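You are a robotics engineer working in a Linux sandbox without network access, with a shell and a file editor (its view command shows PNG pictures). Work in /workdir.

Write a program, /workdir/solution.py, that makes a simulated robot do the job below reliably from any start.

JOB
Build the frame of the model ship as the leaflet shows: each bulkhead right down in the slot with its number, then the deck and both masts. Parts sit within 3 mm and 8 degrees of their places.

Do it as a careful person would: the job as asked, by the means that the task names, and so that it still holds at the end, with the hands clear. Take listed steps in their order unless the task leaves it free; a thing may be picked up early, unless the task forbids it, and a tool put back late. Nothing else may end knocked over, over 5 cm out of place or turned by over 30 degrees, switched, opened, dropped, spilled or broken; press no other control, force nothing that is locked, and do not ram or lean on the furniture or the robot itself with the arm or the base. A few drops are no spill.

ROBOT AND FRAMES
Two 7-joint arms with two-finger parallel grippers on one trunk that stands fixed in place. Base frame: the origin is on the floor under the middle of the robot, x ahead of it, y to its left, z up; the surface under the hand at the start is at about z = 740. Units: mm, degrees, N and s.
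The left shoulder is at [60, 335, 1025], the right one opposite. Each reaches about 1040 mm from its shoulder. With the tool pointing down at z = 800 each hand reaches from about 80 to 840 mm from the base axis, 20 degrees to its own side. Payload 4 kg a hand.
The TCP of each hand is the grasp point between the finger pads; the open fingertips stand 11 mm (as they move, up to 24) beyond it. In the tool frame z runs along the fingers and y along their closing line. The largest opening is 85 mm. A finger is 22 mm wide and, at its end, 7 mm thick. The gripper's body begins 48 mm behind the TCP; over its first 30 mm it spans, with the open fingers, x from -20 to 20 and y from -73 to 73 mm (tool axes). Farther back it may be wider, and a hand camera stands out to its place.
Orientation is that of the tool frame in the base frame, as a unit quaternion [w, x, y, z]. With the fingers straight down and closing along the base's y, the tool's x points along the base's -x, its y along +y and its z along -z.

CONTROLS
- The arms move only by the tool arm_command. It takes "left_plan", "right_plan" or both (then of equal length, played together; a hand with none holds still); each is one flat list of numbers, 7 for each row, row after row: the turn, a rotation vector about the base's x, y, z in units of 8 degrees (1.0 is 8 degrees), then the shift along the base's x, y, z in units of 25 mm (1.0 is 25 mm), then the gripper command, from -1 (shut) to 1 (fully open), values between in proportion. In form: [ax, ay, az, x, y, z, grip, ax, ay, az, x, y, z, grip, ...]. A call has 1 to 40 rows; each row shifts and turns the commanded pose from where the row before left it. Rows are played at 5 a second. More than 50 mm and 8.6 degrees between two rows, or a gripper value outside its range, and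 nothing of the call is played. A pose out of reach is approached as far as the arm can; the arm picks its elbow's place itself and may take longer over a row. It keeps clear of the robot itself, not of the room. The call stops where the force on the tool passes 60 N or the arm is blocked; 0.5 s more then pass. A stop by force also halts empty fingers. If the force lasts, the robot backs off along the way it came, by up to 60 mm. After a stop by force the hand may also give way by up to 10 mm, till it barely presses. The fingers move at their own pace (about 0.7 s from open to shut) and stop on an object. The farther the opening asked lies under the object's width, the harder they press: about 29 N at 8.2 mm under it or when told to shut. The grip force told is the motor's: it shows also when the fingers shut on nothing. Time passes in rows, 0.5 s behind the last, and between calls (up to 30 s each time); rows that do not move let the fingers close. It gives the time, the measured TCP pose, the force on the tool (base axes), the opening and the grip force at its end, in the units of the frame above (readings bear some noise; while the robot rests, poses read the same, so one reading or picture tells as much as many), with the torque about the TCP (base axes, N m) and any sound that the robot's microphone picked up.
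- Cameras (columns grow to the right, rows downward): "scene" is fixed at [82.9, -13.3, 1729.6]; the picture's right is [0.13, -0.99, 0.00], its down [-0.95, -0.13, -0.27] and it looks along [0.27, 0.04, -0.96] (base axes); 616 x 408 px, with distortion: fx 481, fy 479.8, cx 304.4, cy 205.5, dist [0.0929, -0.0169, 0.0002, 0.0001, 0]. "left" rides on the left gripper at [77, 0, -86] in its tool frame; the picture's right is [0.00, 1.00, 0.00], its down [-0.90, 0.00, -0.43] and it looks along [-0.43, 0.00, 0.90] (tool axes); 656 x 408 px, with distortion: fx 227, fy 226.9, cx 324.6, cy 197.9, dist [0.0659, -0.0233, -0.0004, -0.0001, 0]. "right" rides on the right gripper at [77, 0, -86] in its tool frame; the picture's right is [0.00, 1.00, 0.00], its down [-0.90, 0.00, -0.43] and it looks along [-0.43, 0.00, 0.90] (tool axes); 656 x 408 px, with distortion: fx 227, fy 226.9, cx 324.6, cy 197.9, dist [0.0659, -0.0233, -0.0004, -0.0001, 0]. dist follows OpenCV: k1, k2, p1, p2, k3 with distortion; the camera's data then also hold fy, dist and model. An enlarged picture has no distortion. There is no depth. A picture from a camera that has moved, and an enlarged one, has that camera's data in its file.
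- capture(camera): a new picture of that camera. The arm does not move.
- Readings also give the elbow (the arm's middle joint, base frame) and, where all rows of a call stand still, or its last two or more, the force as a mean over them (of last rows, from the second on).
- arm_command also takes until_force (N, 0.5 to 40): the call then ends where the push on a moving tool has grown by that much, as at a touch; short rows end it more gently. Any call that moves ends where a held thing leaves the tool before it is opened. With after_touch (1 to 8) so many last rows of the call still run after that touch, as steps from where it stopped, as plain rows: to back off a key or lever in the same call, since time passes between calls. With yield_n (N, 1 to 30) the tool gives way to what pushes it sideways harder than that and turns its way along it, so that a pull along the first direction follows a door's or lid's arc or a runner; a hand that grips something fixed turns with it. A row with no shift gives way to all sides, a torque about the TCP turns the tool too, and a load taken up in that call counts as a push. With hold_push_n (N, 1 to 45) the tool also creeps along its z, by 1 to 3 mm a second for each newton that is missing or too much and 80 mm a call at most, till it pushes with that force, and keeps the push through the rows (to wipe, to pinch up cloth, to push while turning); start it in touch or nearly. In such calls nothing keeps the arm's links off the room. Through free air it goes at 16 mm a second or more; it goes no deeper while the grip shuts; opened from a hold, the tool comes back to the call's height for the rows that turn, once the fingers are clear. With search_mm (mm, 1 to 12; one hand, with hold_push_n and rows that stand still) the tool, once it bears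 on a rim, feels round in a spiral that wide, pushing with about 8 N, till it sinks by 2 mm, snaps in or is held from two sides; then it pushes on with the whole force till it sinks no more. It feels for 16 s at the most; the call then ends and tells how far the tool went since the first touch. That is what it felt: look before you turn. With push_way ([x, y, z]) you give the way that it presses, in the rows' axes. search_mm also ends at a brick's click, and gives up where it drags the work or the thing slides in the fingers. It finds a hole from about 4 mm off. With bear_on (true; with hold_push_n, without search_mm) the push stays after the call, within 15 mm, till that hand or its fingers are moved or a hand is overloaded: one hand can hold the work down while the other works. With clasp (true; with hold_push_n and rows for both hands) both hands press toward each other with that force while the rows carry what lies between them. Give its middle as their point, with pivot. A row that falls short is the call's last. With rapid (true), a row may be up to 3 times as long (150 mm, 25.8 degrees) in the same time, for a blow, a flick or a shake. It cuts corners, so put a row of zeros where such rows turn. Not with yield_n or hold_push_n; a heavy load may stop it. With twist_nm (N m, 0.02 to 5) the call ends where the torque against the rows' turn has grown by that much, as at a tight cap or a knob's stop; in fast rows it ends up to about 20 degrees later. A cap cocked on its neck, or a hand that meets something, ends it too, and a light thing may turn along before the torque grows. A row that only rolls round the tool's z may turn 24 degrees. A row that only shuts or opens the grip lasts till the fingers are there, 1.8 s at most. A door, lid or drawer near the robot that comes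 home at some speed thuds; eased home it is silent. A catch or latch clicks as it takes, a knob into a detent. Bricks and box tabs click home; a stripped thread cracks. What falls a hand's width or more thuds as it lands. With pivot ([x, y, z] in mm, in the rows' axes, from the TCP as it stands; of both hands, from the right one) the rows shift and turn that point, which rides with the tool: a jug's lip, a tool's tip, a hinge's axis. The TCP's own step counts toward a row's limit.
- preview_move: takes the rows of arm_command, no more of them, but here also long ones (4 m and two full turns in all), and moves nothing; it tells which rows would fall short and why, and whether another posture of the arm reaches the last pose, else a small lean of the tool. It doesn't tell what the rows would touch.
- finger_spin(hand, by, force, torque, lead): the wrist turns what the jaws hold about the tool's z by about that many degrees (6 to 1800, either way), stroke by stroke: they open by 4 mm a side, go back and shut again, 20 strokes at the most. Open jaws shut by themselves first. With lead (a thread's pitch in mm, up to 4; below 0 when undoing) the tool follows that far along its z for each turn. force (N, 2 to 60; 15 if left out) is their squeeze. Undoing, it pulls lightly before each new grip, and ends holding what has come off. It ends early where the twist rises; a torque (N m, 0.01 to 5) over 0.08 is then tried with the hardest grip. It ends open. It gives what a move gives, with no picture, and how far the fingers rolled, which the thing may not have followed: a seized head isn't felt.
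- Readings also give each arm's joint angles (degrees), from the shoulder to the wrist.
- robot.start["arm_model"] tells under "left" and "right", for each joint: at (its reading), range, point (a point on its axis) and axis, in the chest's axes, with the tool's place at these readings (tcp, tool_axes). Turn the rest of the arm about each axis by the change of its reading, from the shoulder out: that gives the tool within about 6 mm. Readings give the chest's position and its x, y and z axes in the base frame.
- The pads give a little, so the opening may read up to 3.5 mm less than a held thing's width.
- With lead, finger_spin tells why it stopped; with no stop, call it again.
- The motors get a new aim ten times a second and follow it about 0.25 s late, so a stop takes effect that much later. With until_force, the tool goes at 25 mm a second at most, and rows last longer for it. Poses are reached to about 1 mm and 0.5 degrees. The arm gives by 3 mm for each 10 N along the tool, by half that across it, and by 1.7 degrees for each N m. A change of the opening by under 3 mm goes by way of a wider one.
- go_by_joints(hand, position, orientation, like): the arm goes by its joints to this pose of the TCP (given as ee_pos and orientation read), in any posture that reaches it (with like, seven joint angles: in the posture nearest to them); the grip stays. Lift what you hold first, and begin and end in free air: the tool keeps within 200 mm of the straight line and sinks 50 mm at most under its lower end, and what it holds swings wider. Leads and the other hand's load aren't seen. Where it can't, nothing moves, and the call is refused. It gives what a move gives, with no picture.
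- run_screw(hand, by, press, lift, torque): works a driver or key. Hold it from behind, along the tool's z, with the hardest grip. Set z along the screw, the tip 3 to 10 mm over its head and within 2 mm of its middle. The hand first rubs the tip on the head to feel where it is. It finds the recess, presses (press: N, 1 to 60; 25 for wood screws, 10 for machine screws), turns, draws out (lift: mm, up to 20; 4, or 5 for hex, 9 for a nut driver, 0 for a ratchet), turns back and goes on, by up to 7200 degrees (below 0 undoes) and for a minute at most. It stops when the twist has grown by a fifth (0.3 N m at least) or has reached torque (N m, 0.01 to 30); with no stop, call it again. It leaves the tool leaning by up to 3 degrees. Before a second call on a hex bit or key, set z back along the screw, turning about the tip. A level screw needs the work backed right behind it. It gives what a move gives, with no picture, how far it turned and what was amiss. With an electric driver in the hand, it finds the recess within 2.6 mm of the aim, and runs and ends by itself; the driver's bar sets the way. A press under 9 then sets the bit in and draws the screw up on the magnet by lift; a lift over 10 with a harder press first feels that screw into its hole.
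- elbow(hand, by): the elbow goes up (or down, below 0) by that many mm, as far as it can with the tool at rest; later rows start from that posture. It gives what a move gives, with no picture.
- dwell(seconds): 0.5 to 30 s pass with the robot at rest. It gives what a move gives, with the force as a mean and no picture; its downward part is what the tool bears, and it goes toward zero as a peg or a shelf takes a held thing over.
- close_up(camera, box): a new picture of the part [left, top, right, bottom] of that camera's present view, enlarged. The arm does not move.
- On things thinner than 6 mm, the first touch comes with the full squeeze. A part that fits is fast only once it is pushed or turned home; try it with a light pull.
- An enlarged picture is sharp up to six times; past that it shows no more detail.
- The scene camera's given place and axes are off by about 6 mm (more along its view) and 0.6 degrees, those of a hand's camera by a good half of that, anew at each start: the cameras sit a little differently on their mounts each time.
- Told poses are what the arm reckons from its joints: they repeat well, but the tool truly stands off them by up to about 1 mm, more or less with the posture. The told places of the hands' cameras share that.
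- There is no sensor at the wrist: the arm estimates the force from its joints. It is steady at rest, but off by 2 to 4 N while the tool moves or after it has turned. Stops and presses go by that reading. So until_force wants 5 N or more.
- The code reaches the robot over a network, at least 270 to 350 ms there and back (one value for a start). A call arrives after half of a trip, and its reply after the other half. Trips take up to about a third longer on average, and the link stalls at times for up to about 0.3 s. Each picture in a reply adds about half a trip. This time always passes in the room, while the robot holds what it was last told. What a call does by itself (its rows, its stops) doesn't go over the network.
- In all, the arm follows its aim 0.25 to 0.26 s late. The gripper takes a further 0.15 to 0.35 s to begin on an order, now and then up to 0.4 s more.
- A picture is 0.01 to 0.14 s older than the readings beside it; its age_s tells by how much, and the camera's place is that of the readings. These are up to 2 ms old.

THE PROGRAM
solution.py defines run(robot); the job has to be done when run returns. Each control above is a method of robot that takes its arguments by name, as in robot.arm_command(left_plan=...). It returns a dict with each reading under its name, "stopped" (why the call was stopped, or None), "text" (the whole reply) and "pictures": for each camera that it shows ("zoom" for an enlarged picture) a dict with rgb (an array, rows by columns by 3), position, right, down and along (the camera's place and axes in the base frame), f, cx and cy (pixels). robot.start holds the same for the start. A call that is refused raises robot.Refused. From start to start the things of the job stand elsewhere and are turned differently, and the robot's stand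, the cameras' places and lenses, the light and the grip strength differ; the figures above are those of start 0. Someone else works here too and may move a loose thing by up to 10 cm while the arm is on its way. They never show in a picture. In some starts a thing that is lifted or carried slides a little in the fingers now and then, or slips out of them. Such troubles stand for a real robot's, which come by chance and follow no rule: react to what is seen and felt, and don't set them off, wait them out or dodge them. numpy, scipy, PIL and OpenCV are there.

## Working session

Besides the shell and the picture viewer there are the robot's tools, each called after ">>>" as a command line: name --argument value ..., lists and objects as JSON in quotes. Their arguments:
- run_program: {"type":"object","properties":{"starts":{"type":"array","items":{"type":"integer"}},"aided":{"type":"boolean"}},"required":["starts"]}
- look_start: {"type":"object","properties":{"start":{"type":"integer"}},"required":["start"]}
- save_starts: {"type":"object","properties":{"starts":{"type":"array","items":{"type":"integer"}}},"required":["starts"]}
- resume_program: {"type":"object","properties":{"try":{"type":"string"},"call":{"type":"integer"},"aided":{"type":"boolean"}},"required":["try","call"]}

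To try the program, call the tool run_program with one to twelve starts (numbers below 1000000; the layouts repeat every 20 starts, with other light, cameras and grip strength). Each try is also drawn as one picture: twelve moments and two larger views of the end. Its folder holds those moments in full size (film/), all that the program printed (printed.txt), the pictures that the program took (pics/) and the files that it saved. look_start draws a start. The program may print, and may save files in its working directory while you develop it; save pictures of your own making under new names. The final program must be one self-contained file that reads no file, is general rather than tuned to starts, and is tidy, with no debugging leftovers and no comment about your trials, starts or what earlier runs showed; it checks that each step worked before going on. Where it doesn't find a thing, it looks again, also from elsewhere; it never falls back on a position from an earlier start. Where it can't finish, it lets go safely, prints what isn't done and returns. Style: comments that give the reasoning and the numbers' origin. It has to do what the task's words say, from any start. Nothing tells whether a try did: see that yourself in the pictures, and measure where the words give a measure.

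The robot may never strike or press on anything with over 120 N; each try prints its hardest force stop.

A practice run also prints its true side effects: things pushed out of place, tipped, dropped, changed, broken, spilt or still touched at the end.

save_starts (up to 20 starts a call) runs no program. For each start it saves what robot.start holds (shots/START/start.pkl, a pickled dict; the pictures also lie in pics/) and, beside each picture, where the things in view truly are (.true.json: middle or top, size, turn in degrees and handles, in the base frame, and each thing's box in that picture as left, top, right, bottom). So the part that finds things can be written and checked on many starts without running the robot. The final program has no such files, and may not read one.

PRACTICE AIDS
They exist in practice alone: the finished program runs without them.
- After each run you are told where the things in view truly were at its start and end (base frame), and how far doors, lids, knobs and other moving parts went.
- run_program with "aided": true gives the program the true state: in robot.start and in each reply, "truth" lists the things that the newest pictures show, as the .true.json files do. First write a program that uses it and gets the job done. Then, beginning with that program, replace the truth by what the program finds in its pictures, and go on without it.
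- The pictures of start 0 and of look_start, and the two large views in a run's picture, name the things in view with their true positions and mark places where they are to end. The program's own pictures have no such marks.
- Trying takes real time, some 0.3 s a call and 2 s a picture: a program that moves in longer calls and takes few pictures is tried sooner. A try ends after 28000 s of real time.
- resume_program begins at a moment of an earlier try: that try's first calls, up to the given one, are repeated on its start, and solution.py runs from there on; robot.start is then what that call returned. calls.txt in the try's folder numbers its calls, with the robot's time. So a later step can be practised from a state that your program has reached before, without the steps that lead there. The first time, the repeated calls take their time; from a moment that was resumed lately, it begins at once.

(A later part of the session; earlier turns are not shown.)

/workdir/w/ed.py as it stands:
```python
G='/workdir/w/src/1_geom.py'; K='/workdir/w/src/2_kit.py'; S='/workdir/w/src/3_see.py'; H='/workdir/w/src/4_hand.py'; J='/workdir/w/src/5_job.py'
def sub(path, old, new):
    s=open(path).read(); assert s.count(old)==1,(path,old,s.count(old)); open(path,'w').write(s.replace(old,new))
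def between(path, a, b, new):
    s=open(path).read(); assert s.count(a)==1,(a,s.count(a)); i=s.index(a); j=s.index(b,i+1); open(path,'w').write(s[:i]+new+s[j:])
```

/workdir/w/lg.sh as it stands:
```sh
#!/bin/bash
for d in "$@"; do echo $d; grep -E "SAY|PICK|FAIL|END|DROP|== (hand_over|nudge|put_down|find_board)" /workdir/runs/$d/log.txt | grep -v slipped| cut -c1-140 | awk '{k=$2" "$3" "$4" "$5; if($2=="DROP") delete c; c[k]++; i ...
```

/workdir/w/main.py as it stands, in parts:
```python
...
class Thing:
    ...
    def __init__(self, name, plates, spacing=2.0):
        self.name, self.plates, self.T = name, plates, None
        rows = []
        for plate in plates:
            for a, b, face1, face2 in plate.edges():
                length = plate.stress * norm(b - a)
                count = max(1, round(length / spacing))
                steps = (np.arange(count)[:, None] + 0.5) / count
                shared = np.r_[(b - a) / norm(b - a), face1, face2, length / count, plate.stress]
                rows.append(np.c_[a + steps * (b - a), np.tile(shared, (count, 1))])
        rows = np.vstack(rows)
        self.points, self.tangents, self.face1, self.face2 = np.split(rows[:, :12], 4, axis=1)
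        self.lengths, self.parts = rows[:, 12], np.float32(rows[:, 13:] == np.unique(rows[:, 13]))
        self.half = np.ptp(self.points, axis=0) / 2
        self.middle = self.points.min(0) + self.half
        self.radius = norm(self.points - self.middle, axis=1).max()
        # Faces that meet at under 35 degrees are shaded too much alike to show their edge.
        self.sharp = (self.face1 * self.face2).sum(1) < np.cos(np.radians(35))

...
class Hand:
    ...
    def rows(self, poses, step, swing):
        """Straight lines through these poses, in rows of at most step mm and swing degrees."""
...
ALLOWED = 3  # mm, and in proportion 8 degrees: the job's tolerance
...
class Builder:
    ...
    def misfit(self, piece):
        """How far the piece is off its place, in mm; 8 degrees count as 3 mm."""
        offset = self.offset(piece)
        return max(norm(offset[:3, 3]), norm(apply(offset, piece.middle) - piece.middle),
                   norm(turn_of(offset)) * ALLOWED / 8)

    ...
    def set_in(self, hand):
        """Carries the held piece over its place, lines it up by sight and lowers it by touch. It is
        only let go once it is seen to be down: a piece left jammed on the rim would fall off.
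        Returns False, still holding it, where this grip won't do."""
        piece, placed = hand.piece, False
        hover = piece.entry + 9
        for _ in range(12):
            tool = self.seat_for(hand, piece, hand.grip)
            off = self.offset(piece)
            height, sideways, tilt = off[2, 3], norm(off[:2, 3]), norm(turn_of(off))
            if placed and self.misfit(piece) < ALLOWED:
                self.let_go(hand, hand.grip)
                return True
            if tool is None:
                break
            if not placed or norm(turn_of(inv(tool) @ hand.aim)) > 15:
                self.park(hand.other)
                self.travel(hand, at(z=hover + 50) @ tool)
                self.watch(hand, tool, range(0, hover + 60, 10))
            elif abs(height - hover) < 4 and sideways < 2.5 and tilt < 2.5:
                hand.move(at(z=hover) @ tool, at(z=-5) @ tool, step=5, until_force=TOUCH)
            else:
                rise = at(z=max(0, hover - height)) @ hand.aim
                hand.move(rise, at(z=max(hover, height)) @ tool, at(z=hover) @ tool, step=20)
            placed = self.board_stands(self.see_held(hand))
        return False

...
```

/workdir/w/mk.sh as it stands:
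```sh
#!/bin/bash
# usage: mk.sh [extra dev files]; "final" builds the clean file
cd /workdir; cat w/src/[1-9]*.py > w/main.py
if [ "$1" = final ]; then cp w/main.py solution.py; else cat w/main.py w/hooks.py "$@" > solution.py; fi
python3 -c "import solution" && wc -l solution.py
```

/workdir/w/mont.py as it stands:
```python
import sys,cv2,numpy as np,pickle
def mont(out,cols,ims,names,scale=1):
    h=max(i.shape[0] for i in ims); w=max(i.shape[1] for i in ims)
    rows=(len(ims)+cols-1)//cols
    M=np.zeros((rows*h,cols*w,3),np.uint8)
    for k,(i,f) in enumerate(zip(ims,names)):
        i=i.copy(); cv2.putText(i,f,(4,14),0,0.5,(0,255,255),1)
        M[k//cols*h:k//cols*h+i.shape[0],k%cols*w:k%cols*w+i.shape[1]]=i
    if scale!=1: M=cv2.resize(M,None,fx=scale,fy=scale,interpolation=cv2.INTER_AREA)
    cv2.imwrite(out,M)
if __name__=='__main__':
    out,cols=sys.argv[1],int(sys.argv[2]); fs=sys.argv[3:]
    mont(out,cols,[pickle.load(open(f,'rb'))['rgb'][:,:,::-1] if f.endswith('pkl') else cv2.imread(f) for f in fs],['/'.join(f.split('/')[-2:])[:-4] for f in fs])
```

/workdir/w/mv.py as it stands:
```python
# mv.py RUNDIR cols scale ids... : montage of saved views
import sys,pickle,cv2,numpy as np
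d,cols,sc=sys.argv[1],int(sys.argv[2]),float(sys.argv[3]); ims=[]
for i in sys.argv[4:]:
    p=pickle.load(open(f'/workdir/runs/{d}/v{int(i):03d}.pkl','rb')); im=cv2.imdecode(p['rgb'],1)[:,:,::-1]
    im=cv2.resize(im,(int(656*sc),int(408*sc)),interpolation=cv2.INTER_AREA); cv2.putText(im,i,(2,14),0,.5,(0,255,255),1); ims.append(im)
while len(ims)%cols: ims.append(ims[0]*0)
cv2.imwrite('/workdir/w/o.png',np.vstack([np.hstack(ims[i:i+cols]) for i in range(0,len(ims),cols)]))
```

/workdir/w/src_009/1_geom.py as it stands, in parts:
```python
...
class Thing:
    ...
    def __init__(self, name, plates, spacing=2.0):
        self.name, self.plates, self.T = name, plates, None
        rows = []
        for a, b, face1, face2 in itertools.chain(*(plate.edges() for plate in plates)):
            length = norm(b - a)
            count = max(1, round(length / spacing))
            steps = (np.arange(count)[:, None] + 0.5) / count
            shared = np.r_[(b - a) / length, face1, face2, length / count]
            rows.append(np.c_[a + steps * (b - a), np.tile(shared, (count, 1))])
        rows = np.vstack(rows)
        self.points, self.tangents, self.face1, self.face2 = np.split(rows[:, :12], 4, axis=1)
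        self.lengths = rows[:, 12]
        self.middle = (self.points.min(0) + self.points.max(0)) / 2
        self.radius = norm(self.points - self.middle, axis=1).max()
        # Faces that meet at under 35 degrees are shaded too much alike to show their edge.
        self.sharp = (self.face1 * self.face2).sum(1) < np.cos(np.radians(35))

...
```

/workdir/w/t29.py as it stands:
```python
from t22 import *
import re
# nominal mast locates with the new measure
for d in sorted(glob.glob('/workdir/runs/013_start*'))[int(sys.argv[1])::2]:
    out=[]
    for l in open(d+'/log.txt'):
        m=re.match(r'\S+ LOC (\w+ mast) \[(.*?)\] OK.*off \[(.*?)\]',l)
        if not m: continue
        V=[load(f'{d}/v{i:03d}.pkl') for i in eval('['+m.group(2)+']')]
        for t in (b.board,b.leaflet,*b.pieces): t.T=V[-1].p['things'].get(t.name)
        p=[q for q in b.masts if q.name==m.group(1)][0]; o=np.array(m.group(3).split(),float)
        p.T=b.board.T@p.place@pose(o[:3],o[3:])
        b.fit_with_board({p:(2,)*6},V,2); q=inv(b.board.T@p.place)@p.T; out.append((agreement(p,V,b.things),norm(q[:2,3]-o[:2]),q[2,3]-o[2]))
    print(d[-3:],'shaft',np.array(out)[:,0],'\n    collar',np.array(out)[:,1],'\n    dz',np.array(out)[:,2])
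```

```bash
cd /workdir; python3 w/mv.py 013_start104 2 1.2 129 130 143 144; cat w/dv.py | head -60
```

```text
import sys,glob,pickle,time,numpy as np,cv2
sys.path.insert(0,'/workdir/w')
from mont import mont
src=''.join(open(f).read() for f in sorted(glob.glob('/workdir/w/src/[1-9]*.py')))
open('/workdir/w/main.py','w').write(src.rstrip()+'\n')
from main import *
import main
np.set_printoptions(precision=2,suppress=True,linewidth=160)
STARTS=[1,3,5,7,8,9,10,12,16,20]
def toolT(st,h):
    q=st[h+'_orientation']; T=np.eye(4); T[:3,:3]=Rotation.from_quat([q[1],q[2],q[3],q[0]]).as_matrix(); T[:3,3]=st[h+'_ee_pos']; return T
def load(path,mounts=None):
    p=pickle.load(open(path,'rb')); hands=[]
    if p['rgb'].ndim<3: p['rgb']=cv2.imdecode(p['rgb'],1)
    if mounts is None:
        mounts={h:Mount() for h in('left','right','scene')}
        for h,T in p['mounts'].items(): mounts[h].T=T
    for h in('left','right'):
        hands.append(gripper(toolT(p['state'],h),p['state'][h+'_grip_width']))
    v=View(p,mounts[p['cam']],hands); v.p=p; v.name=path.split('/')[-1][:-4]; return v
def draw(v,things,others=(),scale=1,tol=0.5,hands=False):
    im=cv2.resize(v.rgb[:,:,::-1].copy(),None,fx=scale,fy=scale,interpolation=cv2.INTER_CUBIC)
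    for t in list(things)+(list(v.hands) if hands else []):
        o=Outline(t,v,list(things)+list(others),1.5)
        s=o.support(0,tol).max(1) if len(o.weight) else []
        for u,k in zip(o.pixels,s):
            c=(0,255,0) if k>.25 else (0,0,255)
            cv2.circle(im,tuple(int(x) for x in((u+.5)*scale-.5)*16),14,c,-1,cv2.LINE_AA,4)
    return im
def truth(v,name,w=None):
    l=[t for t in v.p['truth'] if t['name']==name and (w is None or w in t['size'][1:2])]
    return l[0] if l else None
def mounts(s):
    cal=pickle.load(open('/workdir/w/cal.pkl','rb')); M={h:Mount() for h in('left','right','scene')}
    for h in M: M[h].T=cal[s][1][h]
    return M,cal[s][0]
```

View /workdir/w/o.png

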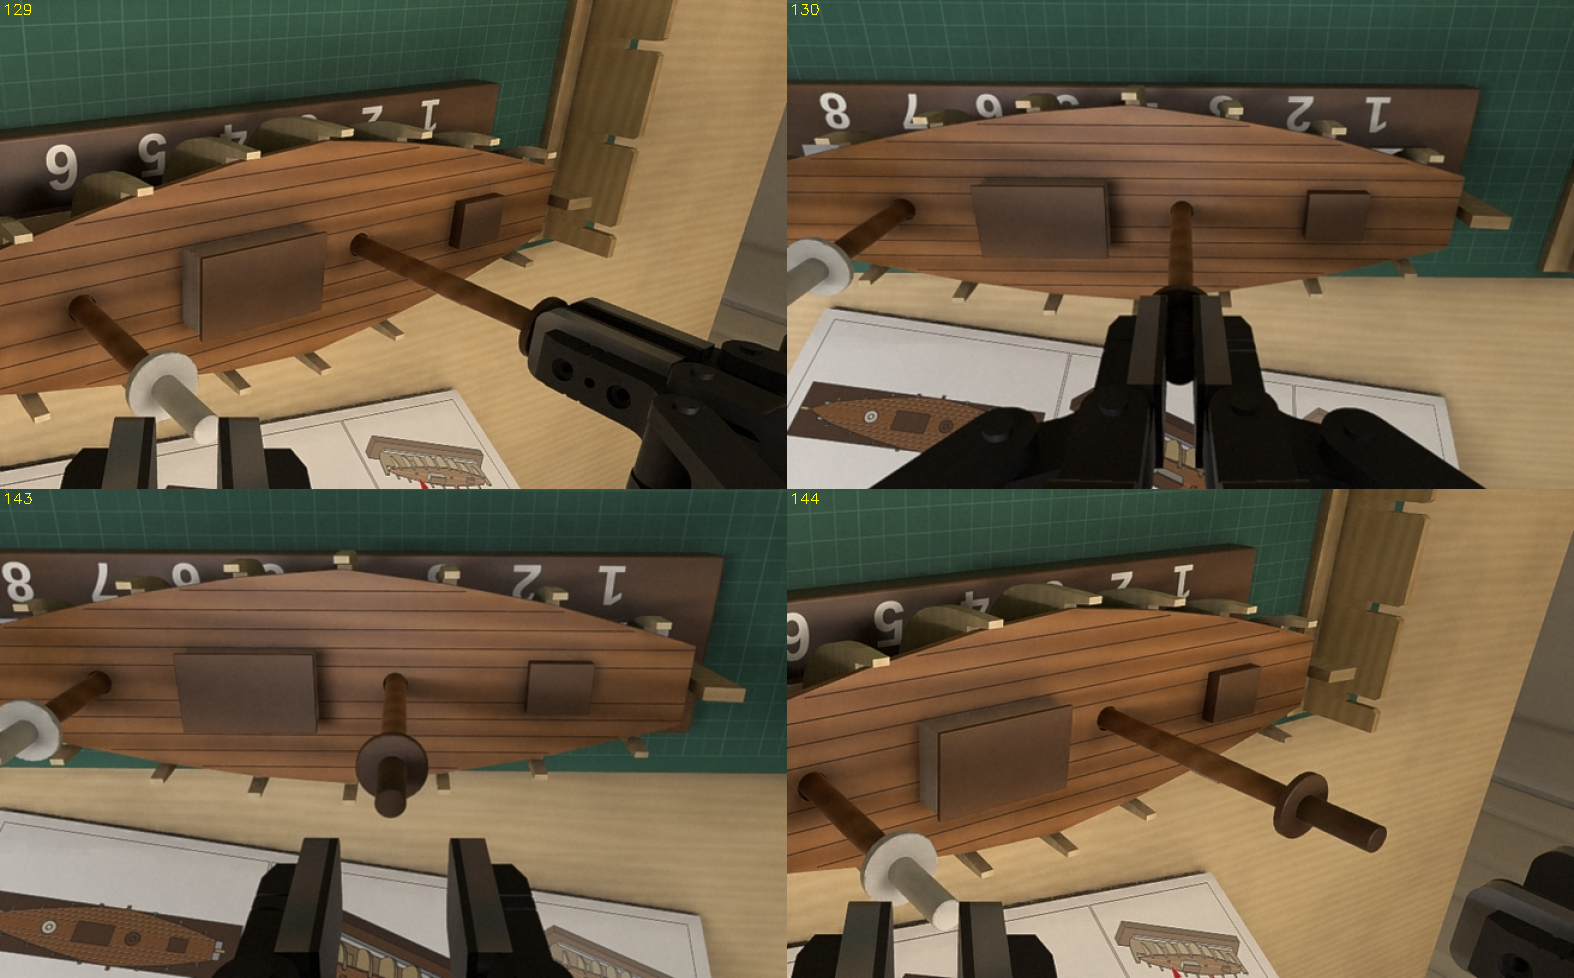

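```bash
cd /workdir/w; python3 - <<'E'
from ed import *
sub(G,"""                length = plate.stress * norm(b - a)
                count = max(1, round(length / spacing))
""","""                length = norm(b - a)
                count = max(1, round(plate.stress * length / spacing))
""")
sub(G,"np.r_[(b - a) / norm(b - a), face1","np.r_[(b - a) / length, face1")
sub(G,"""        self.lengths, self.parts = rows[:, 12], np.float32(rows[:, 13:] == np.unique(rows[:, 13]))
""","""        self.lengths, stress = rows[:, 12], np.float32(rows[:, 13:])
        self.parts = stress * (stress == np.unique(stress))  # each point's weight in each part
""")
sub(J,"""            if placed and self.misfit(piece) < ALLOWED:
""","""            # The fingers hide much of a mast's collar, so the exact height is judged afterwards.
            if placed and abs(height) < piece.entry / 5 and sideways < ALLOWED and tilt < 8:
""")
E
export OMP_NUM_THREADS=1; (python3 t29.py 0 > a.txt & python3 t29.py 1 > b.txt; wait); cat a.txt b.txt; cd ..; w/mk.sh
```

```text
101 shaft [0.74 0.9  0.87 0.78 0.86 0.77 0.92 0.89 0.78 0.85 0.78 0.89] 
    collar [0.05 0.04 0.04 0.12 0.08 0.01 0.14 0.1  0.04 0.09 0.04 0.03] 
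    dz [-0.05 -0.04  0.03 -0.04  0.02 -0.05  0.63  0.15  0.07 -0.12  0.02 -0.01]
103 shaft [0.75 0.88 0.87 0.82 0.86 0.78 0.92 0.88 0.78 0.86 0.84 0.91] 
    collar [0.02 0.09 0.02 0.96 0.03 0.04 0.06 0.08 0.6  0.1  0.09 0.04] 
    dz [-0.07 -0.04  0.    0.55 -0.01 -0.08  0.05  0.02  2.31  0.01  0.11 -0.05]
105 shaft [0.75 0.9  0.89 0.81 0.85 0.72 0.93 0.9  0.82 0.85 0.85 0.89] 
    collar [0.06 0.04 0.04 0.45 0.03 0.03 0.04 0.08 0.62 0.07 0.05 0.06] 
    dz [-0.03  0.04 -0.08  0.19 -0.01 -0.11  0.01  0.02  0.49 -0.05  0.03 -0.04]
107 shaft [0.75 0.9  0.87 0.73 0.83 0.73 0.92 0.87 0.8  0.83 0.8  0.9 ] 
    collar [0.05 0.05 0.03 0.21 0.16 0.02 0.1  0.07 0.06 0.12 0.06 0.04] 
    dz [-0.03  0.01 -0.    2.45 -0.02 -0.1  -0.01 -0.02  2.5  -0.01  0.03  0.01]
102 shaft [0.7  0.91 0.87 0.73 0.86 0.74 0.93 0.89 0.79 0.85 0.8  0.91] 
    collar [0.05 0.08 0.06 0.54 0.02 0.03 0.01 0.06 0.07 0.09 0.04 0.02] 
    dz [-0.14 -0.02 -0.05  2.7   0.04 -0.1  -0.01  0.03 -0.03 -0.08 -0.   -0.04]
104 shaft [0.76 0.91 0.87 0.82 0.85 0.77 0.92 0.83 0.78 0.83 0.79 0.82 0.78 0.82 0.84 0.87 0.87 0.89] 
    collar [0.05 0.11 0.06 0.08 0.04 0.06 0.03 0.05 0.13 0.07 0.21 0.06 0.39 0.03 0.24 0.04 0.09 0.09] 
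    dz [-0.07 -0.   -0.02  0.    0.01 -0.07  0.    0.12  0.06 -0.1   0.12  0.03  0.18 -0.    0.02 -0.03  0.03  0.01]
106 shaft [0.71 0.9  0.86 0.81 0.88 0.75 0.93 0.88 0.84 0.84 0.84 0.9 ] 
    collar [0.09 0.06 0.05 0.66 0.04 0.04 0.01 0.09 0.5  0.02 0.07 0.03] 
    dz [ 0.04 -0.02 -0.04  0.3   0.02 -0.14 -0.01  0.03  0.37 -0.04  0.06  0.02]
108 shaft [0.75 0.91 0.88 0.79 0.87 0.76 0.92 0.85 0.77 0.84 0.81 0.88] 
    collar [0.02 0.07 0.07 1.08 0.07 0.06 0.12 0.26 1.02 0.1  0.08 0.12] 
    dz [-0.   -0.02 -0.05  0.52 -0.02 -0.07  0.01  0.94  0.71 -0.11  0.1  -0.04]
1570 solution.py
```

>>> run_program --starts '[109,110,111,112,113,114,115,116]'

```text
start 109: the program ran to its end; ended at 559 s after 335 calls; force stops 0; side effects: none; picture: runs/016_start109/film.png
truly, at the start (base frame, mm): bulkhead middle [485.0, 268.0, 796.0], turned 0.0 degrees; bulkhead middle [589.0, -268.0, 794.0], turned 0.0 degrees; bulkhead middle [433.0, -268.0, 793.0], turned 0.0 degrees; bulkhead middle [537.0, 268.0, 792.0], turned 0.0 degrees; bulkhead middle [537.0, -268.0, 793.0], turned 0.0 degrees; bulkhead middle [433.0, 268.0, 793.0], turned 0.0 degrees; bulkhead middle [589.0, 268.0, 794.0], turned 0.0 degrees; bulkhead middle [485.0, -268.0, 796.0], turned 0.0 degrees; deck middle [403.0, -1.0, 768.0], turned -90.0 degrees; tall mast middle [365.0, 215.0, 819.0], turned -90.0 degrees; short mast middle [365.0, -215.0, 805.0], turned -90.0 degrees; keel middle [543.0, 0.0, 798.0], turned -90.0 degrees; ship project board middle [475.0, 0.0, 770.0], turned -90.0 degrees; ship leaflet middle [771.0, 20.0, 873.0], turned -85.0 degrees
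truly, at the end (base frame, mm): bulkhead middle [543.0, 133.0, 814.0], turned -90.0 degrees; bulkhead middle [543.0, 95.0, 812.0], turned 90.0 degrees; bulkhead middle [543.0, 57.0, 811.0], turned 90.0 degrees; bulkhead middle [543.0, 19.0, 810.0], turned -90.0 degrees; bulkhead middle [543.0, -19.0, 811.0], turned 90.0 degrees; bulkhead middle [543.0, -57.0, 811.0], turned -90.0 degrees; bulkhead middle [543.0, -95.0, 812.0], turned -90.0 degrees; bulkhead middle [543.0, -133.0, 814.0], turned 90.0 degrees; deck middle [543.0, -6.0, 838.0], turned -90.0 degrees; tall mast middle [543.0, 37.0, 869.0], turned -90.0 degrees; short mast middle [543.0, -76.0, 855.0], turned -89.0 degrees
truly, parts that move: brown carton left bottom flap turns from 90 (shut) to 0 (open) degrees: 0 at the start, 0 to 0 on the way, 0 at the end; brown carton left wall turns from 90 (shut) to 0 (open) degrees: 2 at the start, 2 to 2 on the way, 2 at the end; brown carton left top flap turns from 90 (shut) to 0 (open) degrees: 0 at the start, 0 to 0 on the way, 0 at the end
The ship's frame is built.

start 110: the program ran to its end; ended at 547 s after 329 calls; force stops 0; side effects: none; picture: runs/016_start110/film.png
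truly, at the start (base frame, mm): bulkhead middle [435.0, 218.0, 796.0], turned 0.0 degrees; bulkhead middle [539.0, -318.0, 794.0], turned 0.0 degrees; bulkhead middle [383.0, -318.0, 793.0], turned 0.0 degrees; bulkhead middle [487.0, 218.0, 792.0], turned 0.0 degrees; bulkhead middle [487.0, -318.0, 793.0], turned 0.0 degrees; bulkhead middle [383.0, 218.0, 793.0], turned 0.0 degrees; bulkhead middle [539.0, 218.0, 794.0], turned 0.0 degrees; bulkhead middle [435.0, -318.0, 796.0], turned 0.0 degrees; deck middle [353.0, -51.0, 768.0], turned -90.0 degrees; tall mast middle [315.0, 165.0, 819.0], turned -90.0 degrees; short mast middle [315.0, -265.0, 805.0], turned -90.0 degrees; keel middle [493.0, -50.0, 798.0], turned -90.0 degrees; ship project board middle [425.0, -50.0, 770.0], turned -90.0 degrees; ship leaflet middle [717.0, 21.0, 873.0], turned -94.0 degrees; red tape gun middle [669.0, -606.0, 769.0], turned 10.0 degrees
truly, at the end (base frame, mm): bulkhead middle [491.0, 83.0, 814.0], turned -90.0 degrees; bulkhead middle [491.0, 45.0, 812.0], turned 90.0 degrees; bulkhead middle [492.0, 7.0, 811.0], turned 90.0 degrees; bulkhead middle [492.0, -31.0, 810.0], turned -90.0 degrees; bulkhead middle [492.0, -69.0, 811.0], turned 90.0 degrees; bulkhead middle [492.0, -107.0, 811.0], turned -90.0 degrees; bulkhead middle [493.0, -145.0, 812.0], turned -90.0 degrees; bulkhead middle [493.0, -183.0, 814.0], turned 90.0 degrees; deck middle [492.0, -57.0, 838.0], turned -90.0 degrees; tall mast middle [492.0, -12.0, 869.0], turned -90.0 degrees; short mast middle [492.0, -126.0, 855.0], turned -90.0 degrees; keel middle [492.0, -50.0, 798.0], turned -90.0 degrees; ship project board middle [425.0, -50.0, 770.0], turned -90.0 degrees
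truly, parts that move: brown carton left wall turns from 90 (shut) to 0 (open) degrees: 2 at the start, 2 to 2 on the way, 2 at the end; brown carton left bottom flap turns from 90 (shut) to 0 (open) degrees: 0 at the start, 0 to 0 on the way, 0 at the end; brown carton left top flap turns from 90 (shut) to 0 (open) degrees: 0 at the start, 0 to 0 on the way, 0 at the end
The ship's frame is built.

start 111: the program ran to its end; ended at 606 s after 346 calls; force stops 0; side effects: none; picture: runs/016_start111/film.png
truly, at the start (base frame, mm): bulkhead middle [485.0, 268.0, 796.0], turned 0.0 degrees; bulkhead middle [589.0, -268.0, 794.0], turned 0.0 degrees; bulkhead middle [433.0, -268.0, 793.0], turned 0.0 degrees; bulkhead middle [537.0, 268.0, 792.0], turned 0.0 degrees; bulkhead middle [537.0, -268.0, 793.0], turned 0.0 degrees; bulkhead middle [433.0, 268.0, 793.0], turned 0.0 degrees; bulkhead middle [589.0, 268.0, 794.0], turned 0.0 degrees; bulkhead middle [485.0, -268.0, 796.0], turned 0.0 degrees; deck middle [403.0, -1.0, 768.0], turned -90.0 degrees; tall mast middle [365.0, 215.0, 819.0], turned -90.0 degrees; short mast middle [365.0, -215.0, 805.0], turned -90.0 degrees; keel middle [543.0, 0.0, 798.0], turned -90.0 degrees; ship project board middle [475.0, 0.0, 770.0], turned -90.0 degrees; ship leaflet middle [764.0, 51.0, 873.0], turned -97.0 degrees
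truly, at the end (base frame, mm): bulkhead middle [543.0, 133.0, 814.0], turned -90.0 degrees; bulkhead middle [543.0, 95.0, 812.0], turned 90.0 degrees; bulkhead middle [543.0, 57.0, 811.0], turned 90.0 degrees; bulkhead middle [543.0, 19.0, 810.0], turned -90.0 degrees; bulkhead middle [543.0, -19.0, 811.0], turned 90.0 degrees; bulkhead middle [543.0, -57.0, 811.0], turned -90.0 degrees; bulkhead middle [543.0, -95.0, 812.0], turned -90.0 degrees; bulkhead middle [543.0, -133.0, 814.0], turned 90.0 degrees; deck middle [543.0, -6.0, 838.0], turned -90.0 degrees; tall mast middle [543.0, 39.0, 869.0], turned -101.0 degrees; short mast middle [543.0, -76.0, 855.0], turned -90.0 degrees
truly, parts that move: brown carton left bottom flap turns from 90 (shut) to 0 (open) degrees: 0 at the start, 0 to 0 on the way, 0 at the end; brown carton left wall turns from 90 (shut) to 0 (open) degrees: 2 at the start, 2 to 2 on the way, 2 at the end; brown carton left top flap turns from 90 (shut) to 0 (open) degrees: 0 at the start, 0 to 0 on the way, 0 at the end
tall mast: it slipped out of the fingers
The ship's frame is built.

start 112: the program ran to its end; ended at 719 s after 378 calls; force stops 0; side effects: none; picture: runs/016_start112/film.png
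truly, at the start (base frame, mm): bulkhead middle [485.0, 218.0, 796.0], turned 0.0 degrees; bulkhead middle [589.0, -318.0, 794.0], turned 0.0 degrees; bulkhead middle [433.0, -318.0, 793.0], turned 0.0 degrees; bulkhead middle [537.0, 218.0, 792.0], turned 0.0 degrees; bulkhead middle [537.0, -318.0, 793.0], turned 0.0 degrees; bulkhead middle [433.0, 218.0, 793.0], turned 0.0 degrees; bulkhead middle [589.0, 218.0, 794.0], turned 0.0 degrees; bulkhead middle [485.0, -318.0, 796.0], turned 0.0 degrees; deck middle [403.0, -51.0, 768.0], turned -90.0 degrees; tall mast middle [365.0, 165.0, 819.0], turned -90.0 degrees; short mast middle [365.0, -265.0, 805.0], turned -90.0 degrees; keel middle [543.0, -50.0, 798.0], turned -90.0 degrees; ship project board middle [475.0, -50.0, 770.0], turned -90.0 degrees; ship leaflet middle [777.0, -32.0, 873.0], turned -87.0 degrees
truly, at the end (base frame, mm): bulkhead middle [543.0, 84.0, 814.0], turned -90.0 degrees; bulkhead middle [543.0, 46.0, 812.0], turned 90.0 degrees; bulkhead middle [543.0, 7.0, 811.0], turned 90.0 degrees; bulkhead middle [543.0, -31.0, 810.0], turned -90.0 degrees; bulkhead middle [543.0, -68.0, 811.0], turned 90.0 degrees; bulkhead middle [543.0, -106.0, 811.0], turned -90.0 degrees; bulkhead middle [543.0, -144.0, 812.0], turned -90.0 degrees; bulkhead middle [543.0, -182.0, 814.0], turned 90.0 degrees; deck middle [543.0, -56.0, 838.0], turned -90.0 degrees; tall mast middle [543.0, -12.0, 869.0], turned -90.0 degrees; short mast middle [542.0, -126.0, 855.0], turned -90.0 degrees; keel middle [543.0, -49.0, 798.0], turned -90.0 degrees; ship project board middle [475.0, -50.0, 770.0], turned -90.0 degrees
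truly, parts that move: brown carton left bottom flap turns from 90 (shut) to 0 (open) degrees: 0 at the start, 0 to 0 on the way, 0 at the end; brown carton left wall turns from 90 (shut) to 0 (open) degrees: 2 at the start, 2 to 2 on the way, 2 at the end; brown carton left top flap turns from 90 (shut) to 0 (open) degrees: 0 at the start, 0 to 0 on the way, 0 at the end
bulkhead 7: it slipped out of the fingers
The ship's frame is built.

start 113: the program ran to its end; ended at 3026 s after 754 calls; force stops 0; side effects: none; picture: runs/016_start113/film.png
truly, at the start (base frame, mm): bulkhead middle [385.0, 318.0, 796.0], turned 0.0 degrees; bulkhead middle [489.0, -218.0, 794.0], turned 0.0 degrees; bulkhead middle [333.0, -218.0, 793.0], turned 0.0 degrees; bulkhead middle [437.0, 318.0, 792.0], turned 0.0 degrees; bulkhead middle [437.0, -218.0, 793.0], turned 0.0 degrees; bulkhead middle [333.0, 318.0, 793.0], turned 0.0 degrees; bulkhead middle [489.0, 318.0, 794.0], turned 0.0 degrees; bulkhead middle [385.0, -218.0, 796.0], turned 0.0 degrees; deck middle [303.0, 49.0, 768.0], turned -90.0 degrees; tall mast middle [265.0, 265.0, 819.0], turned -90.0 degrees; short mast middle [265.0, -165.0, 805.0], turned -90.0 degrees; keel middle [443.0, 50.0, 798.0], turned -90.0 degrees; ship leaflet middle [670.0, 23.0, 873.0], turned -97.0 degrees; ship project board middle [375.0, 50.0, 770.0], turned -90.0 degrees; red tape gun middle [619.0, -506.0, 769.0], turned 10.0 degrees
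truly, at the end (base frame, mm): bulkhead middle [442.0, 183.0, 814.0], turned -90.0 degrees; bulkhead middle [547.0, -76.0, 759.0], turned -24.0 degrees; bulkhead middle [443.0, 107.0, 811.0], turned 90.0 degrees; bulkhead middle [443.0, 69.0, 810.0], turned -90.0 degrees; bulkhead middle [443.0, 31.0, 811.0], turned 90.0 degrees; bulkhead middle [443.0, -7.0, 811.0], turned -90.0 degrees; bulkhead middle [443.0, -45.0, 812.0], turned -90.0 degrees; bulkhead middle [443.0, -83.0, 814.0], turned 89.0 degrees; deck middle [303.0, 49.0, 768.0], turned -90.0 degrees; tall mast middle [265.0, 265.0, 819.0], turned -90.0 degrees; short mast middle [265.0, -165.0, 805.0], turned -90.0 degrees; keel middle [443.0, 50.0, 798.0], turned -90.0 degrees; ship project board middle [375.0, 50.0, 770.0], turned -90.0 degrees
truly, parts that move: brown carton left top flap turns from 90 (shut) to 0 (open) degrees: 0 at the start, 0 to 0 on the way, 0 at the end; brown carton left wall turns from 90 (shut) to 0 (open) degrees: 2 at the start, 2 to 2 on the way, 2 at the end; brown carton left bottom flap turns from 90 (shut) to 0 (open) degrees: 0 at the start, 0 to 0 on the way, 0 at the end; brown carton front bottom flap turns from 90 (shut) to 0 (open) degrees: 0 at the start, 0 to 0 on the way, 0 at the end
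bulkhead 2: it slipped out of the fingers
bulkhead 2: it was not found
bulkhead 6: it slipped out of the fingers
Stopped: the next step has to wait for what is missing
Not done: bulkhead 2, deck, short mast, tall mast

start 114: the program ran to its end; ended at 560 s after 335 calls; force stops 0; side effects: none; picture: runs/016_start114/film.png
truly, at the start (base frame, mm): bulkhead middle [485.0, 268.0, 796.0], turned 0.0 degrees; bulkhead middle [589.0, -268.0, 794.0], turned 0.0 degrees; bulkhead middle [433.0, -268.0, 793.0], turned 0.0 degrees; bulkhead middle [537.0, 268.0, 792.0], turned 0.0 degrees; bulkhead middle [537.0, -268.0, 793.0], turned 0.0 degrees; bulkhead middle [433.0, 268.0, 793.0], turned 0.0 degrees; bulkhead middle [589.0, 268.0, 794.0], turned 0.0 degrees; bulkhead middle [485.0, -268.0, 796.0], turned 0.0 degrees; deck middle [403.0, -1.0, 768.0], turned -90.0 degrees; tall mast middle [365.0, 215.0, 819.0], turned -90.0 degrees; short mast middle [365.0, -215.0, 805.0], turned -90.0 degrees; keel middle [543.0, 0.0, 798.0], turned -90.0 degrees; ship project board middle [475.0, 0.0, 770.0], turned -90.0 degrees; ship leaflet middle [769.0, 66.0, 873.0], turned -94.0 degrees
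truly, at the end (base frame, mm): bulkhead middle [543.0, 133.0, 814.0], turned -90.0 degrees; bulkhead middle [543.0, 95.0, 812.0], turned 90.0 degrees; bulkhead middle [543.0, 57.0, 811.0], turned 90.0 degrees; bulkhead middle [543.0, 19.0, 810.0], turned -90.0 degrees; bulkhead middle [543.0, -19.0, 811.0], turned 90.0 degrees; bulkhead middle [543.0, -57.0, 811.0], turned -90.0 degrees; bulkhead middle [543.0, -95.0, 812.0], turned -90.0 degrees; bulkhead middle [542.0, -133.0, 814.0], turned 90.0 degrees; deck middle [543.0, -7.0, 838.0], turned -90.0 degrees; tall mast middle [542.0, 38.0, 869.0], turned -90.0 degrees; short mast middle [542.0, -76.0, 855.0], turned -90.0 degrees
truly, parts that move: brown carton left bottom flap turns from 90 (shut) to 0 (open) degrees: 0 at the start, 0 to 0 on the way, 0 at the end; brown carton left wall turns from 90 (shut) to 0 (open) degrees: 2 at the start, 2 to 2 on the way, 2 at the end; brown carton left top flap turns from 90 (shut) to 0 (open) degrees: 0 at the start, 0 to 0 on the way, 0 at the end
The ship's frame is built.

start 115: the program ran to its end; ended at 538 s after 329 calls; force stops 0; side effects: none; picture: runs/016_start115/film.png
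truly, at the start (base frame, mm): bulkhead middle [435.0, 218.0, 796.0], turned 0.0 degrees; bulkhead middle [539.0, -318.0, 794.0], turned 0.0 degrees; bulkhead middle [383.0, -318.0, 793.0], turned 0.0 degrees; bulkhead middle [487.0, 218.0, 792.0], turned 0.0 degrees; bulkhead middle [487.0, -318.0, 793.0], turned 0.0 degrees; bulkhead middle [383.0, 218.0, 793.0], turned 0.0 degrees; bulkhead middle [539.0, 218.0, 794.0], turned 0.0 degrees; bulkhead middle [435.0, -318.0, 796.0], turned 0.0 degrees; deck middle [353.0, -51.0, 768.0], turned -90.0 degrees; tall mast middle [315.0, 165.0, 819.0], turned -90.0 degrees; short mast middle [315.0, -265.0, 805.0], turned -90.0 degrees; keel middle [493.0, -50.0, 798.0], turned -90.0 degrees; ship project board middle [425.0, -50.0, 770.0], turned -90.0 degrees; ship leaflet middle [706.0, 52.0, 873.0], turned -86.0 degrees
truly, at the end (base frame, mm): bulkhead middle [493.0, 83.0, 814.0], turned -90.0 degrees; bulkhead middle [493.0, 45.0, 812.0], turned 90.0 degrees; bulkhead middle [493.0, 7.0, 811.0], turned 90.0 degrees; bulkhead middle [493.0, -31.0, 810.0], turned -90.0 degrees; bulkhead middle [493.0, -69.0, 811.0], turned 90.0 degrees; bulkhead middle [493.0, -107.0, 811.0], turned -90.0 degrees; bulkhead middle [493.0, -145.0, 812.0], turned -90.0 degrees; bulkhead middle [493.0, -183.0, 814.0], turned 89.0 degrees; deck middle [492.0, -56.0, 838.0], turned -90.0 degrees; tall mast middle [492.0, -12.0, 869.0], turned -90.0 degrees; short mast middle [493.0, -126.0, 855.0], turned -110.0 degrees; keel middle [493.0, -50.0, 798.0], turned -90.0 degrees; ship project board middle [425.0, -50.0, 770.0], turned -90.0 degrees
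truly, parts that move: brown carton left wall turns from 90 (shut) to 0 (open) degrees: 2 at the start, 2 to 2 on the way, 2 at the end; brown carton left bottom flap turns from 90 (shut) to 0 (open) degrees: 0 at the start, 0 to 0 on the way, 0 at the end; brown carton left top flap turns from 90 (shut) to 0 (open) degrees: 0 at the start, 0 to 0 on the way, 0 at the end
The ship's frame is built.

start 116: the program ran to its end; ended at 537 s after 331 calls; force stops 0; side effects: none; picture: runs/016_start116/film.png
truly, at the start (base frame, mm): bulkhead middle [385.0, 368.0, 796.0], turned 0.0 degrees; bulkhead middle [489.0, -168.0, 794.0], turned 0.0 degrees; bulkhead middle [333.0, -168.0, 793.0], turned 0.0 degrees; bulkhead middle [437.0, 368.0, 792.0], turned 0.0 degrees; bulkhead middle [437.0, -168.0, 793.0], turned 0.0 degrees; bulkhead middle [333.0, 368.0, 793.0], turned 0.0 degrees; bulkhead middle [489.0, 368.0, 794.0], turned 0.0 degrees; bulkhead middle [385.0, -168.0, 796.0], turned 0.0 degrees; deck middle [303.0, 99.0, 768.0], turned -90.0 degrees; tall mast middle [265.0, 315.0, 819.0], turned -90.0 degrees; short mast middle [265.0, -115.0, 805.0], turned -90.0 degrees; keel middle [443.0, 100.0, 798.0], turned -90.0 degrees; ship leaflet middle [659.0, 102.0, 873.0], turned -82.0 degrees; ship project board middle [375.0, 100.0, 770.0], turned -90.0 degrees
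truly, at the end (base frame, mm): bulkhead middle [443.0, 234.0, 814.0], turned -90.0 degrees; bulkhead middle [443.0, 196.0, 812.0], turned 90.0 degrees; bulkhead middle [443.0, 158.0, 811.0], turned 90.0 degrees; bulkhead middle [443.0, 120.0, 810.0], turned -90.0 degrees; bulkhead middle [443.0, 82.0, 811.0], turned 90.0 degrees; bulkhead middle [443.0, 44.0, 811.0], turned -90.0 degrees; bulkhead middle [442.0, 6.0, 812.0], turned -90.0 degrees; bulkhead middle [443.0, -32.0, 814.0], turned 90.0 degrees; deck middle [443.0, 95.0, 838.0], turned -90.0 degrees; tall mast middle [443.0, 139.0, 869.0], turned -90.0 degrees; short mast middle [442.0, 25.0, 855.0], turned -90.0 degrees; keel middle [443.0, 101.0, 798.0], turned -90.0 degrees; ship project board middle [375.0, 100.0, 770.0], turned -90.0 degrees; ship leaflet middle [659.0, 102.0, 873.0], turned -82.0 degrees
truly, parts that move: brown carton left wall turns from 90 (shut) to 0 (open) degrees: 2 at the start, 2 to 2 on the way, 2 at the end; brown carton left top flap turns from 90 (shut) to 0 (open) degrees: 0 at the start, 0 to 0 on the way, 0 at the end; brown carton left bottom flap turns from 90 (shut) to 0 (open) degrees: 0 at the start, 0 to 0 on the way, 0 at the end
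The ship's frame is built.
```

```bash
cd /workdir; cp -r w/src w/bak/src_016; w/lg.sh 016_start111 016_start112; grep -nE "SAY|PICK|FAIL|END|== (hand_over|nudge|put_down|find_board)" runs/016_start113/log.txt | cut -c1-150 | head -50; grep -n -B14 -A3 "bulkhead 2: it slipped" runs/016_start113/log.txt | cut -c1-220
```

```text
016_start111
0.0 == find_board
517.1 PICK tall mast True [125, 126, 127, 128] at [-177.9  215.3   67.6] agr 0.68 ny -0.0 
605.6 SAY The ship's frame is built.
605.6 END cpu 76 views 142
016_start112
0.0 == find_board
334.1 PICK bulkhead 7 True [77, 78, 79, 80] at [  5.  216.5   2.4] agr 0.76 ny 1.0 
381.3 == hand_over left
402.7 PICK bulkhead 7 True [83, 84, 85, 86] at [-71.3 -95.3   2.8] agr 0.8 ny 1.0 
463.1 == hand_over right
718.9 SAY The ship's frame is built.
718.9 END cpu 118 views 150
1:0.0 == find_board
61:115.4 SAY bulkhead 2: it slipped out of the fingers
68:129.6 PICK bulkhead 2 False [27, 28, 29, 30] [ 18.9 -92.9   0.2] 
75:187.6 PICK bulkhead 2 False [31, 32, 33, 34] [70.2  0.2 -0.4] 
82:245.7 PICK bulkhead 2 False [35, 36, 37, 38] [  70.1 -200.     0. ] 
89:304.4 PICK bulkhead 2 True [39, 40, 41, 42] at [-117.2   24.4   40.1] agr 0.57 ny -0.05 
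94:339.5 LOC bulkhead 2 [43, 44] FAIL agr [0.31, 0.76] brd 0.93 off [-117.8  -54.4  -34.4  -62.9   59.6   71.8] misfit 138.9 B [442.9  49.6 750.2  -0.
101:363.4 PICK bulkhead 2 False [45, 46, 47, 48] [ -59.9 -199.8    0.2] 
107:411.9 PICK bulkhead 2 True [49, 50, 51, 52] at [-176.1   56.3   41.8] agr 0.52 ny -0.32 
114:462.1 LOC bulkhead 2 [53, 54] FAIL agr [0.57, 0.28] brd 0.91 off [-178.3  -23.8  -29.9  -62.6   36.9   68.8] misfit 182.4 B [442.4  49.5 749.8  -0
119:479.9 PICK bulkhead 2 False [55, 56, 57, 58] [-189.8 -199.4    1. ] 
126:536.9 PICK bulkhead 2 False [59, 60, 61, 62] [ 70.1 200.2  -0.4] 
131:583.3 PICK bulkhead 2 False [63, 64, 65, 66] [-60.  200.5   0. ] 
137:631.2 PICK bulkhead 2 False [67, 68, 69, 70] [  70.  -400.1    0.3] 
142:677.0 PICK bulkhead 2 False [71, 72, 73, 74] [ -60.1 -400.     0.8] 
148:726.7 PICK bulkhead 2 False [75, 76, 77, 78] [-189.5  200.4    1.3] 
157:792.6 PICK bulkhead 2 False [79, 80, 81, 82] [-190.3 -399.9    1.2] 
163:839.6 PICK bulkhead 2 False [83, 84, 85, 86] [ 70.3 399.7  -0.5] 
168:885.4 PICK bulkhead 2 False [87, 88, 89, 90] [-59.9 400.    0.3] 
173:931.4 PICK bulkhead 2 False [91, 92, 93, 94] [-189.7  400.1    0.8] 
174:931.4 SAY bulkhead 2: it was not found
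261:1107.4 SAY bulkhead 6: it slipped out of the fingers
267:1119.4 PICK bulkhead 6 True [127, 128, 129, 130] at [-54.1 180.   16.7] agr 0.76 ny -0.88 
279:1168.2 == hand_over left
369:1337.2 PICK bulkhead 2 False [167, 168, 169, 170] [ 19.1 -93.1   0.4] 
376:1394.4 PICK bulkhead 2 False [171, 172, 173, 174] [69.8  0.2 -0.3] 
383:1450.1 PICK bulkhead 2 False [175, 176, 177, 178] [  69.6 -200.    -0.3] 
390:1505.8 PICK bulkhead 2 False [179, 180, 181, 182] [-60.1   0.4  -0.2] 
397:1563.7 PICK bulkhead 2 False [183, 184, 185, 186] [ -60.2 -199.9    0.2] 
403:1613.2 PICK bulkhead 2 True [187, 188, 189, 190] at [-135.2   39.8   48.1] agr 0.52 ny -0.48 
410:1663.2 LOC bulkhead 2 [191, 192] FAIL agr [0.44, 0.25] brd 0.95 off [-137.8  -39.4  -26.1  -72.2   35.7   57.2] misfit 147.1 B [443.1  49.7 749.6 
415:1681.7 PICK bulkhead 2 False [193, 194, 195, 196] [-190.2 -199.8    0.7] 
422:1738.5 PICK bulkhead 2 False [197, 198, 199, 200] [ 69.6 200.1  -0.4] 
427:1784.8 PICK bulkhead 2 True [201, 202, 203, 204] at [-120.6   82.9   40.8] agr 0.53 ny 0.22 
432:1820.5 LOC bulkhead 2 [205, 206] FAIL agr [0.32, 0.54] brd 0.94 off [-123.1  -26.3  -27.7   51.8   33.7  -75.4] misfit 128.8 B [443.   50.3 750.5 
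438:1838.9 PICK bulkhead 2 False [207, 208, 209, 210] [  69.6 -400.2   -0.1] 
443:1884.7 PICK bulkhead 2 False [211, 212, 213, 214] [ -60.3 -400.     0.4] 
449:1935.0 PICK bulkhead 2 False [215, 216, 217, 218] [-190.2  200.4    1.7] 
458:2000.9 PICK bulkhead 2 False [219, 220, 221, 222] [-190.5 -399.8    0.7] 
464:2049.5 PICK bulkhead 2 False [223, 224, 225, 226] [ 69.5 399.7   0.1] 
469:2095.2 PICK bulkhead 2 False [227, 228, 229, 230] [-60.5 400.    0.7] 
474:2141.5 PICK bulkhead 2 False [231, 232, 233, 234] [-190.4  400.     1.2] 
475:2141.5 SAY bulkhead 2: it was not found
496:2209.4 PICK bulkhead 2 False [239, 240, 241, 242] [ 19.2 -93.1   0.3] 
501:2255.3 PICK bulkhead 2 False [243, 244, 245, 246] [69.9 -0.2 -0.1] 
506:2301.2 PICK bulkhead 2 False [247, 248, 249, 250] [  69.8 -200.1   -0.2] 
511:2346.9 PICK bulkhead 2 True [251, 252, 253, 254] at [-129.4   56.1   33.1] agr 0.54 ny 0.06 
516:2381.8 LOC bulkhead 2 [255, 256] FAIL agr [0.25, 0.51] brd 0.94 off [-128.9  -42.9  -60.6  119.8  117.4  -10.4] misfit 148.8 B [442.5  49.9 750.2 
521:2397.5 PICK bulkhead 2 False [257, 258, 259, 260] [ -60.  -200.     0.2] 
527:2446.8 PICK bulkhead 2 False [261, 262, 263, 264] [-190.2    0.5    1.1] 
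47-97.0   mv l [-23.8 387.  229.7] hd 20 z [   0    0 -100] ok [ 0.  -0.1  0. ] 0.3 F [-1.0, -0.4, 1.3] w 14.7 [-56  21 -52 103  18  65 158]  
48-100.2   mv r [ -39.3 -287.1  142.2] hd 90 z [   0    0 -100] ok [ 0.9 -0.6 -0.6] 0.2 F [0.3, 2.4, 1.5] w 60.5 [ 20  18   7 116  -3  45  78]  
49-102.7   mv r [  45.8 -287.1  117.4] hd 90 z [   0    0 -100] ok [-0.3 -0.4 -1.1] 0.3 F [0.6, 1.8, 1.5] w 60.5 [ 16  30   6 103  -4  47  81]  
50-102.7 LOC bulkhead 2 [25, 26] OK agr [0.85, 0.82] brd 0.92 off [  46.1 -363.   -17.6   -0.    -0.1  -90. ] misfit 366.3 B [442.8  50.2 750.5  -0.1] 
51-102.7 == take bulkhead 2
52-105.4   mv r [  46.1 -286.9  102.8] hd 90 z [   0    0 -100] ok [-0.6  0.  -0.8] 0.3 F [0.4, 2.1, 2.4] w 14.7 [ 16  31   6 104  -4  45  81]  
53-105.4 == close_on right tips [-19.   0. -32.] z [-0.  0. -1.] 5 8
54-108.3   mv r [  46.1 -287.    52.8] hd 90 z [   0    0 -100] ok [-0.1 -0.4 -0.6] 0.2 F [0.4, -2.2, -2.0] w 14.7 [ 16  36   6 107  -5  37  83] UF 
55-109.7   mv r [  46.1 -287.1   52.6] hd 90 z [   0    0 -100] ok [ 0.1 -0.5 -0.1] 0.3 F [-0.3, 0.1, -1.4] w 4.8 [ 15  36   5 107  -6  37  83]  
56-112.7   mv r [  46.  -287.3   96.6] hd 90 z [   0    0 -100] ok [-0.2 -0.5 -0.6] 0.2 F [0.2, -0.1, 0.0] w 5.1 [ 16  32   5 105  -4  44  82] UF 
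57-112.7 == set_in right
58-115.4   EXC in move Setback('it slipped out of the fingers')
59-115.4   mv r [ 18.7  94.9 164.4] hd 0 z [   0    0 -100] SHORT [  11.8 -202.4   17.9] 48.2 F [-1.1, 0.3, 0.3] w 0.0 [29 32 -6 86  4 64 96]  ['stopped in row 10 (right hand): the held thing left the tool; the commanded
60-115.4   EXC in set_in Setback('it slipped out of the fingers')
61:115.4 SAY bulkhead 2: it slipped out of the fingers
62-115.4 == hunt bulkhead 2
63-117.5   mv r [  18.2 -223.3  189.8] hd 0 z [   0    0 -100] SHORT [ 2.1 -4.3  0. ] 0.7 F [1.0, -1.5, -0.6] w 84.8 [  7  24 -19  98   9  59 150]  
64-118.5   mv r [  18.2 -223.3  189.8] hd 0 z [   0    0 -100] ok [-0.1  0.   0.1] 0.3 F [1.5, -1.6, -1.0] w 84.8 [  9  24 -18  98   8  59 151]  
```

View /workdir/runs/016_start113/film.png

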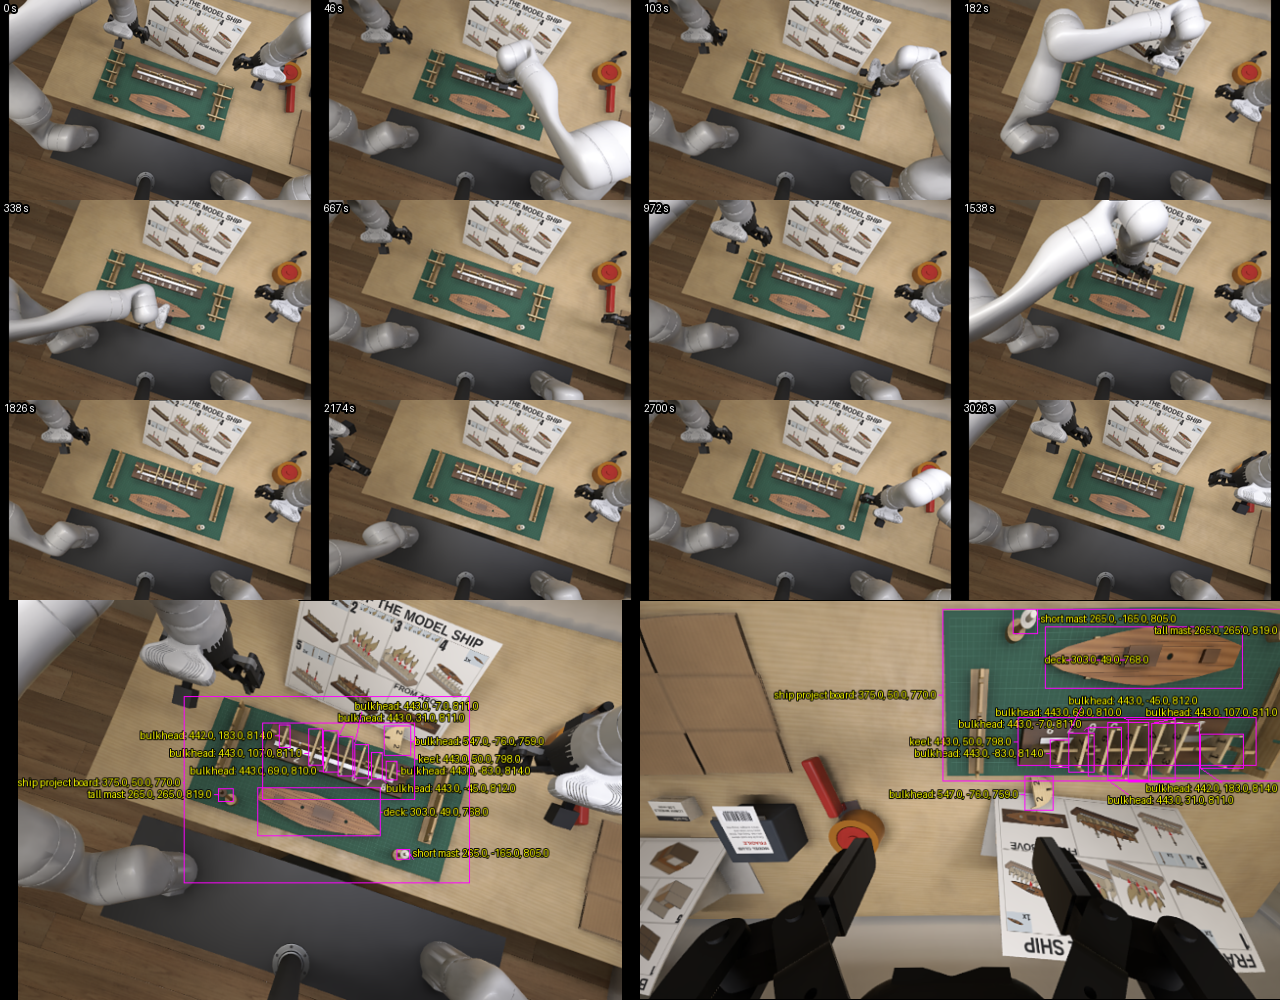

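```bash
cd /workdir; python3 w/mv.py 016_start113 2 1.1 27 28 29 30 35 36 37 38
```

```text
(no output)
```

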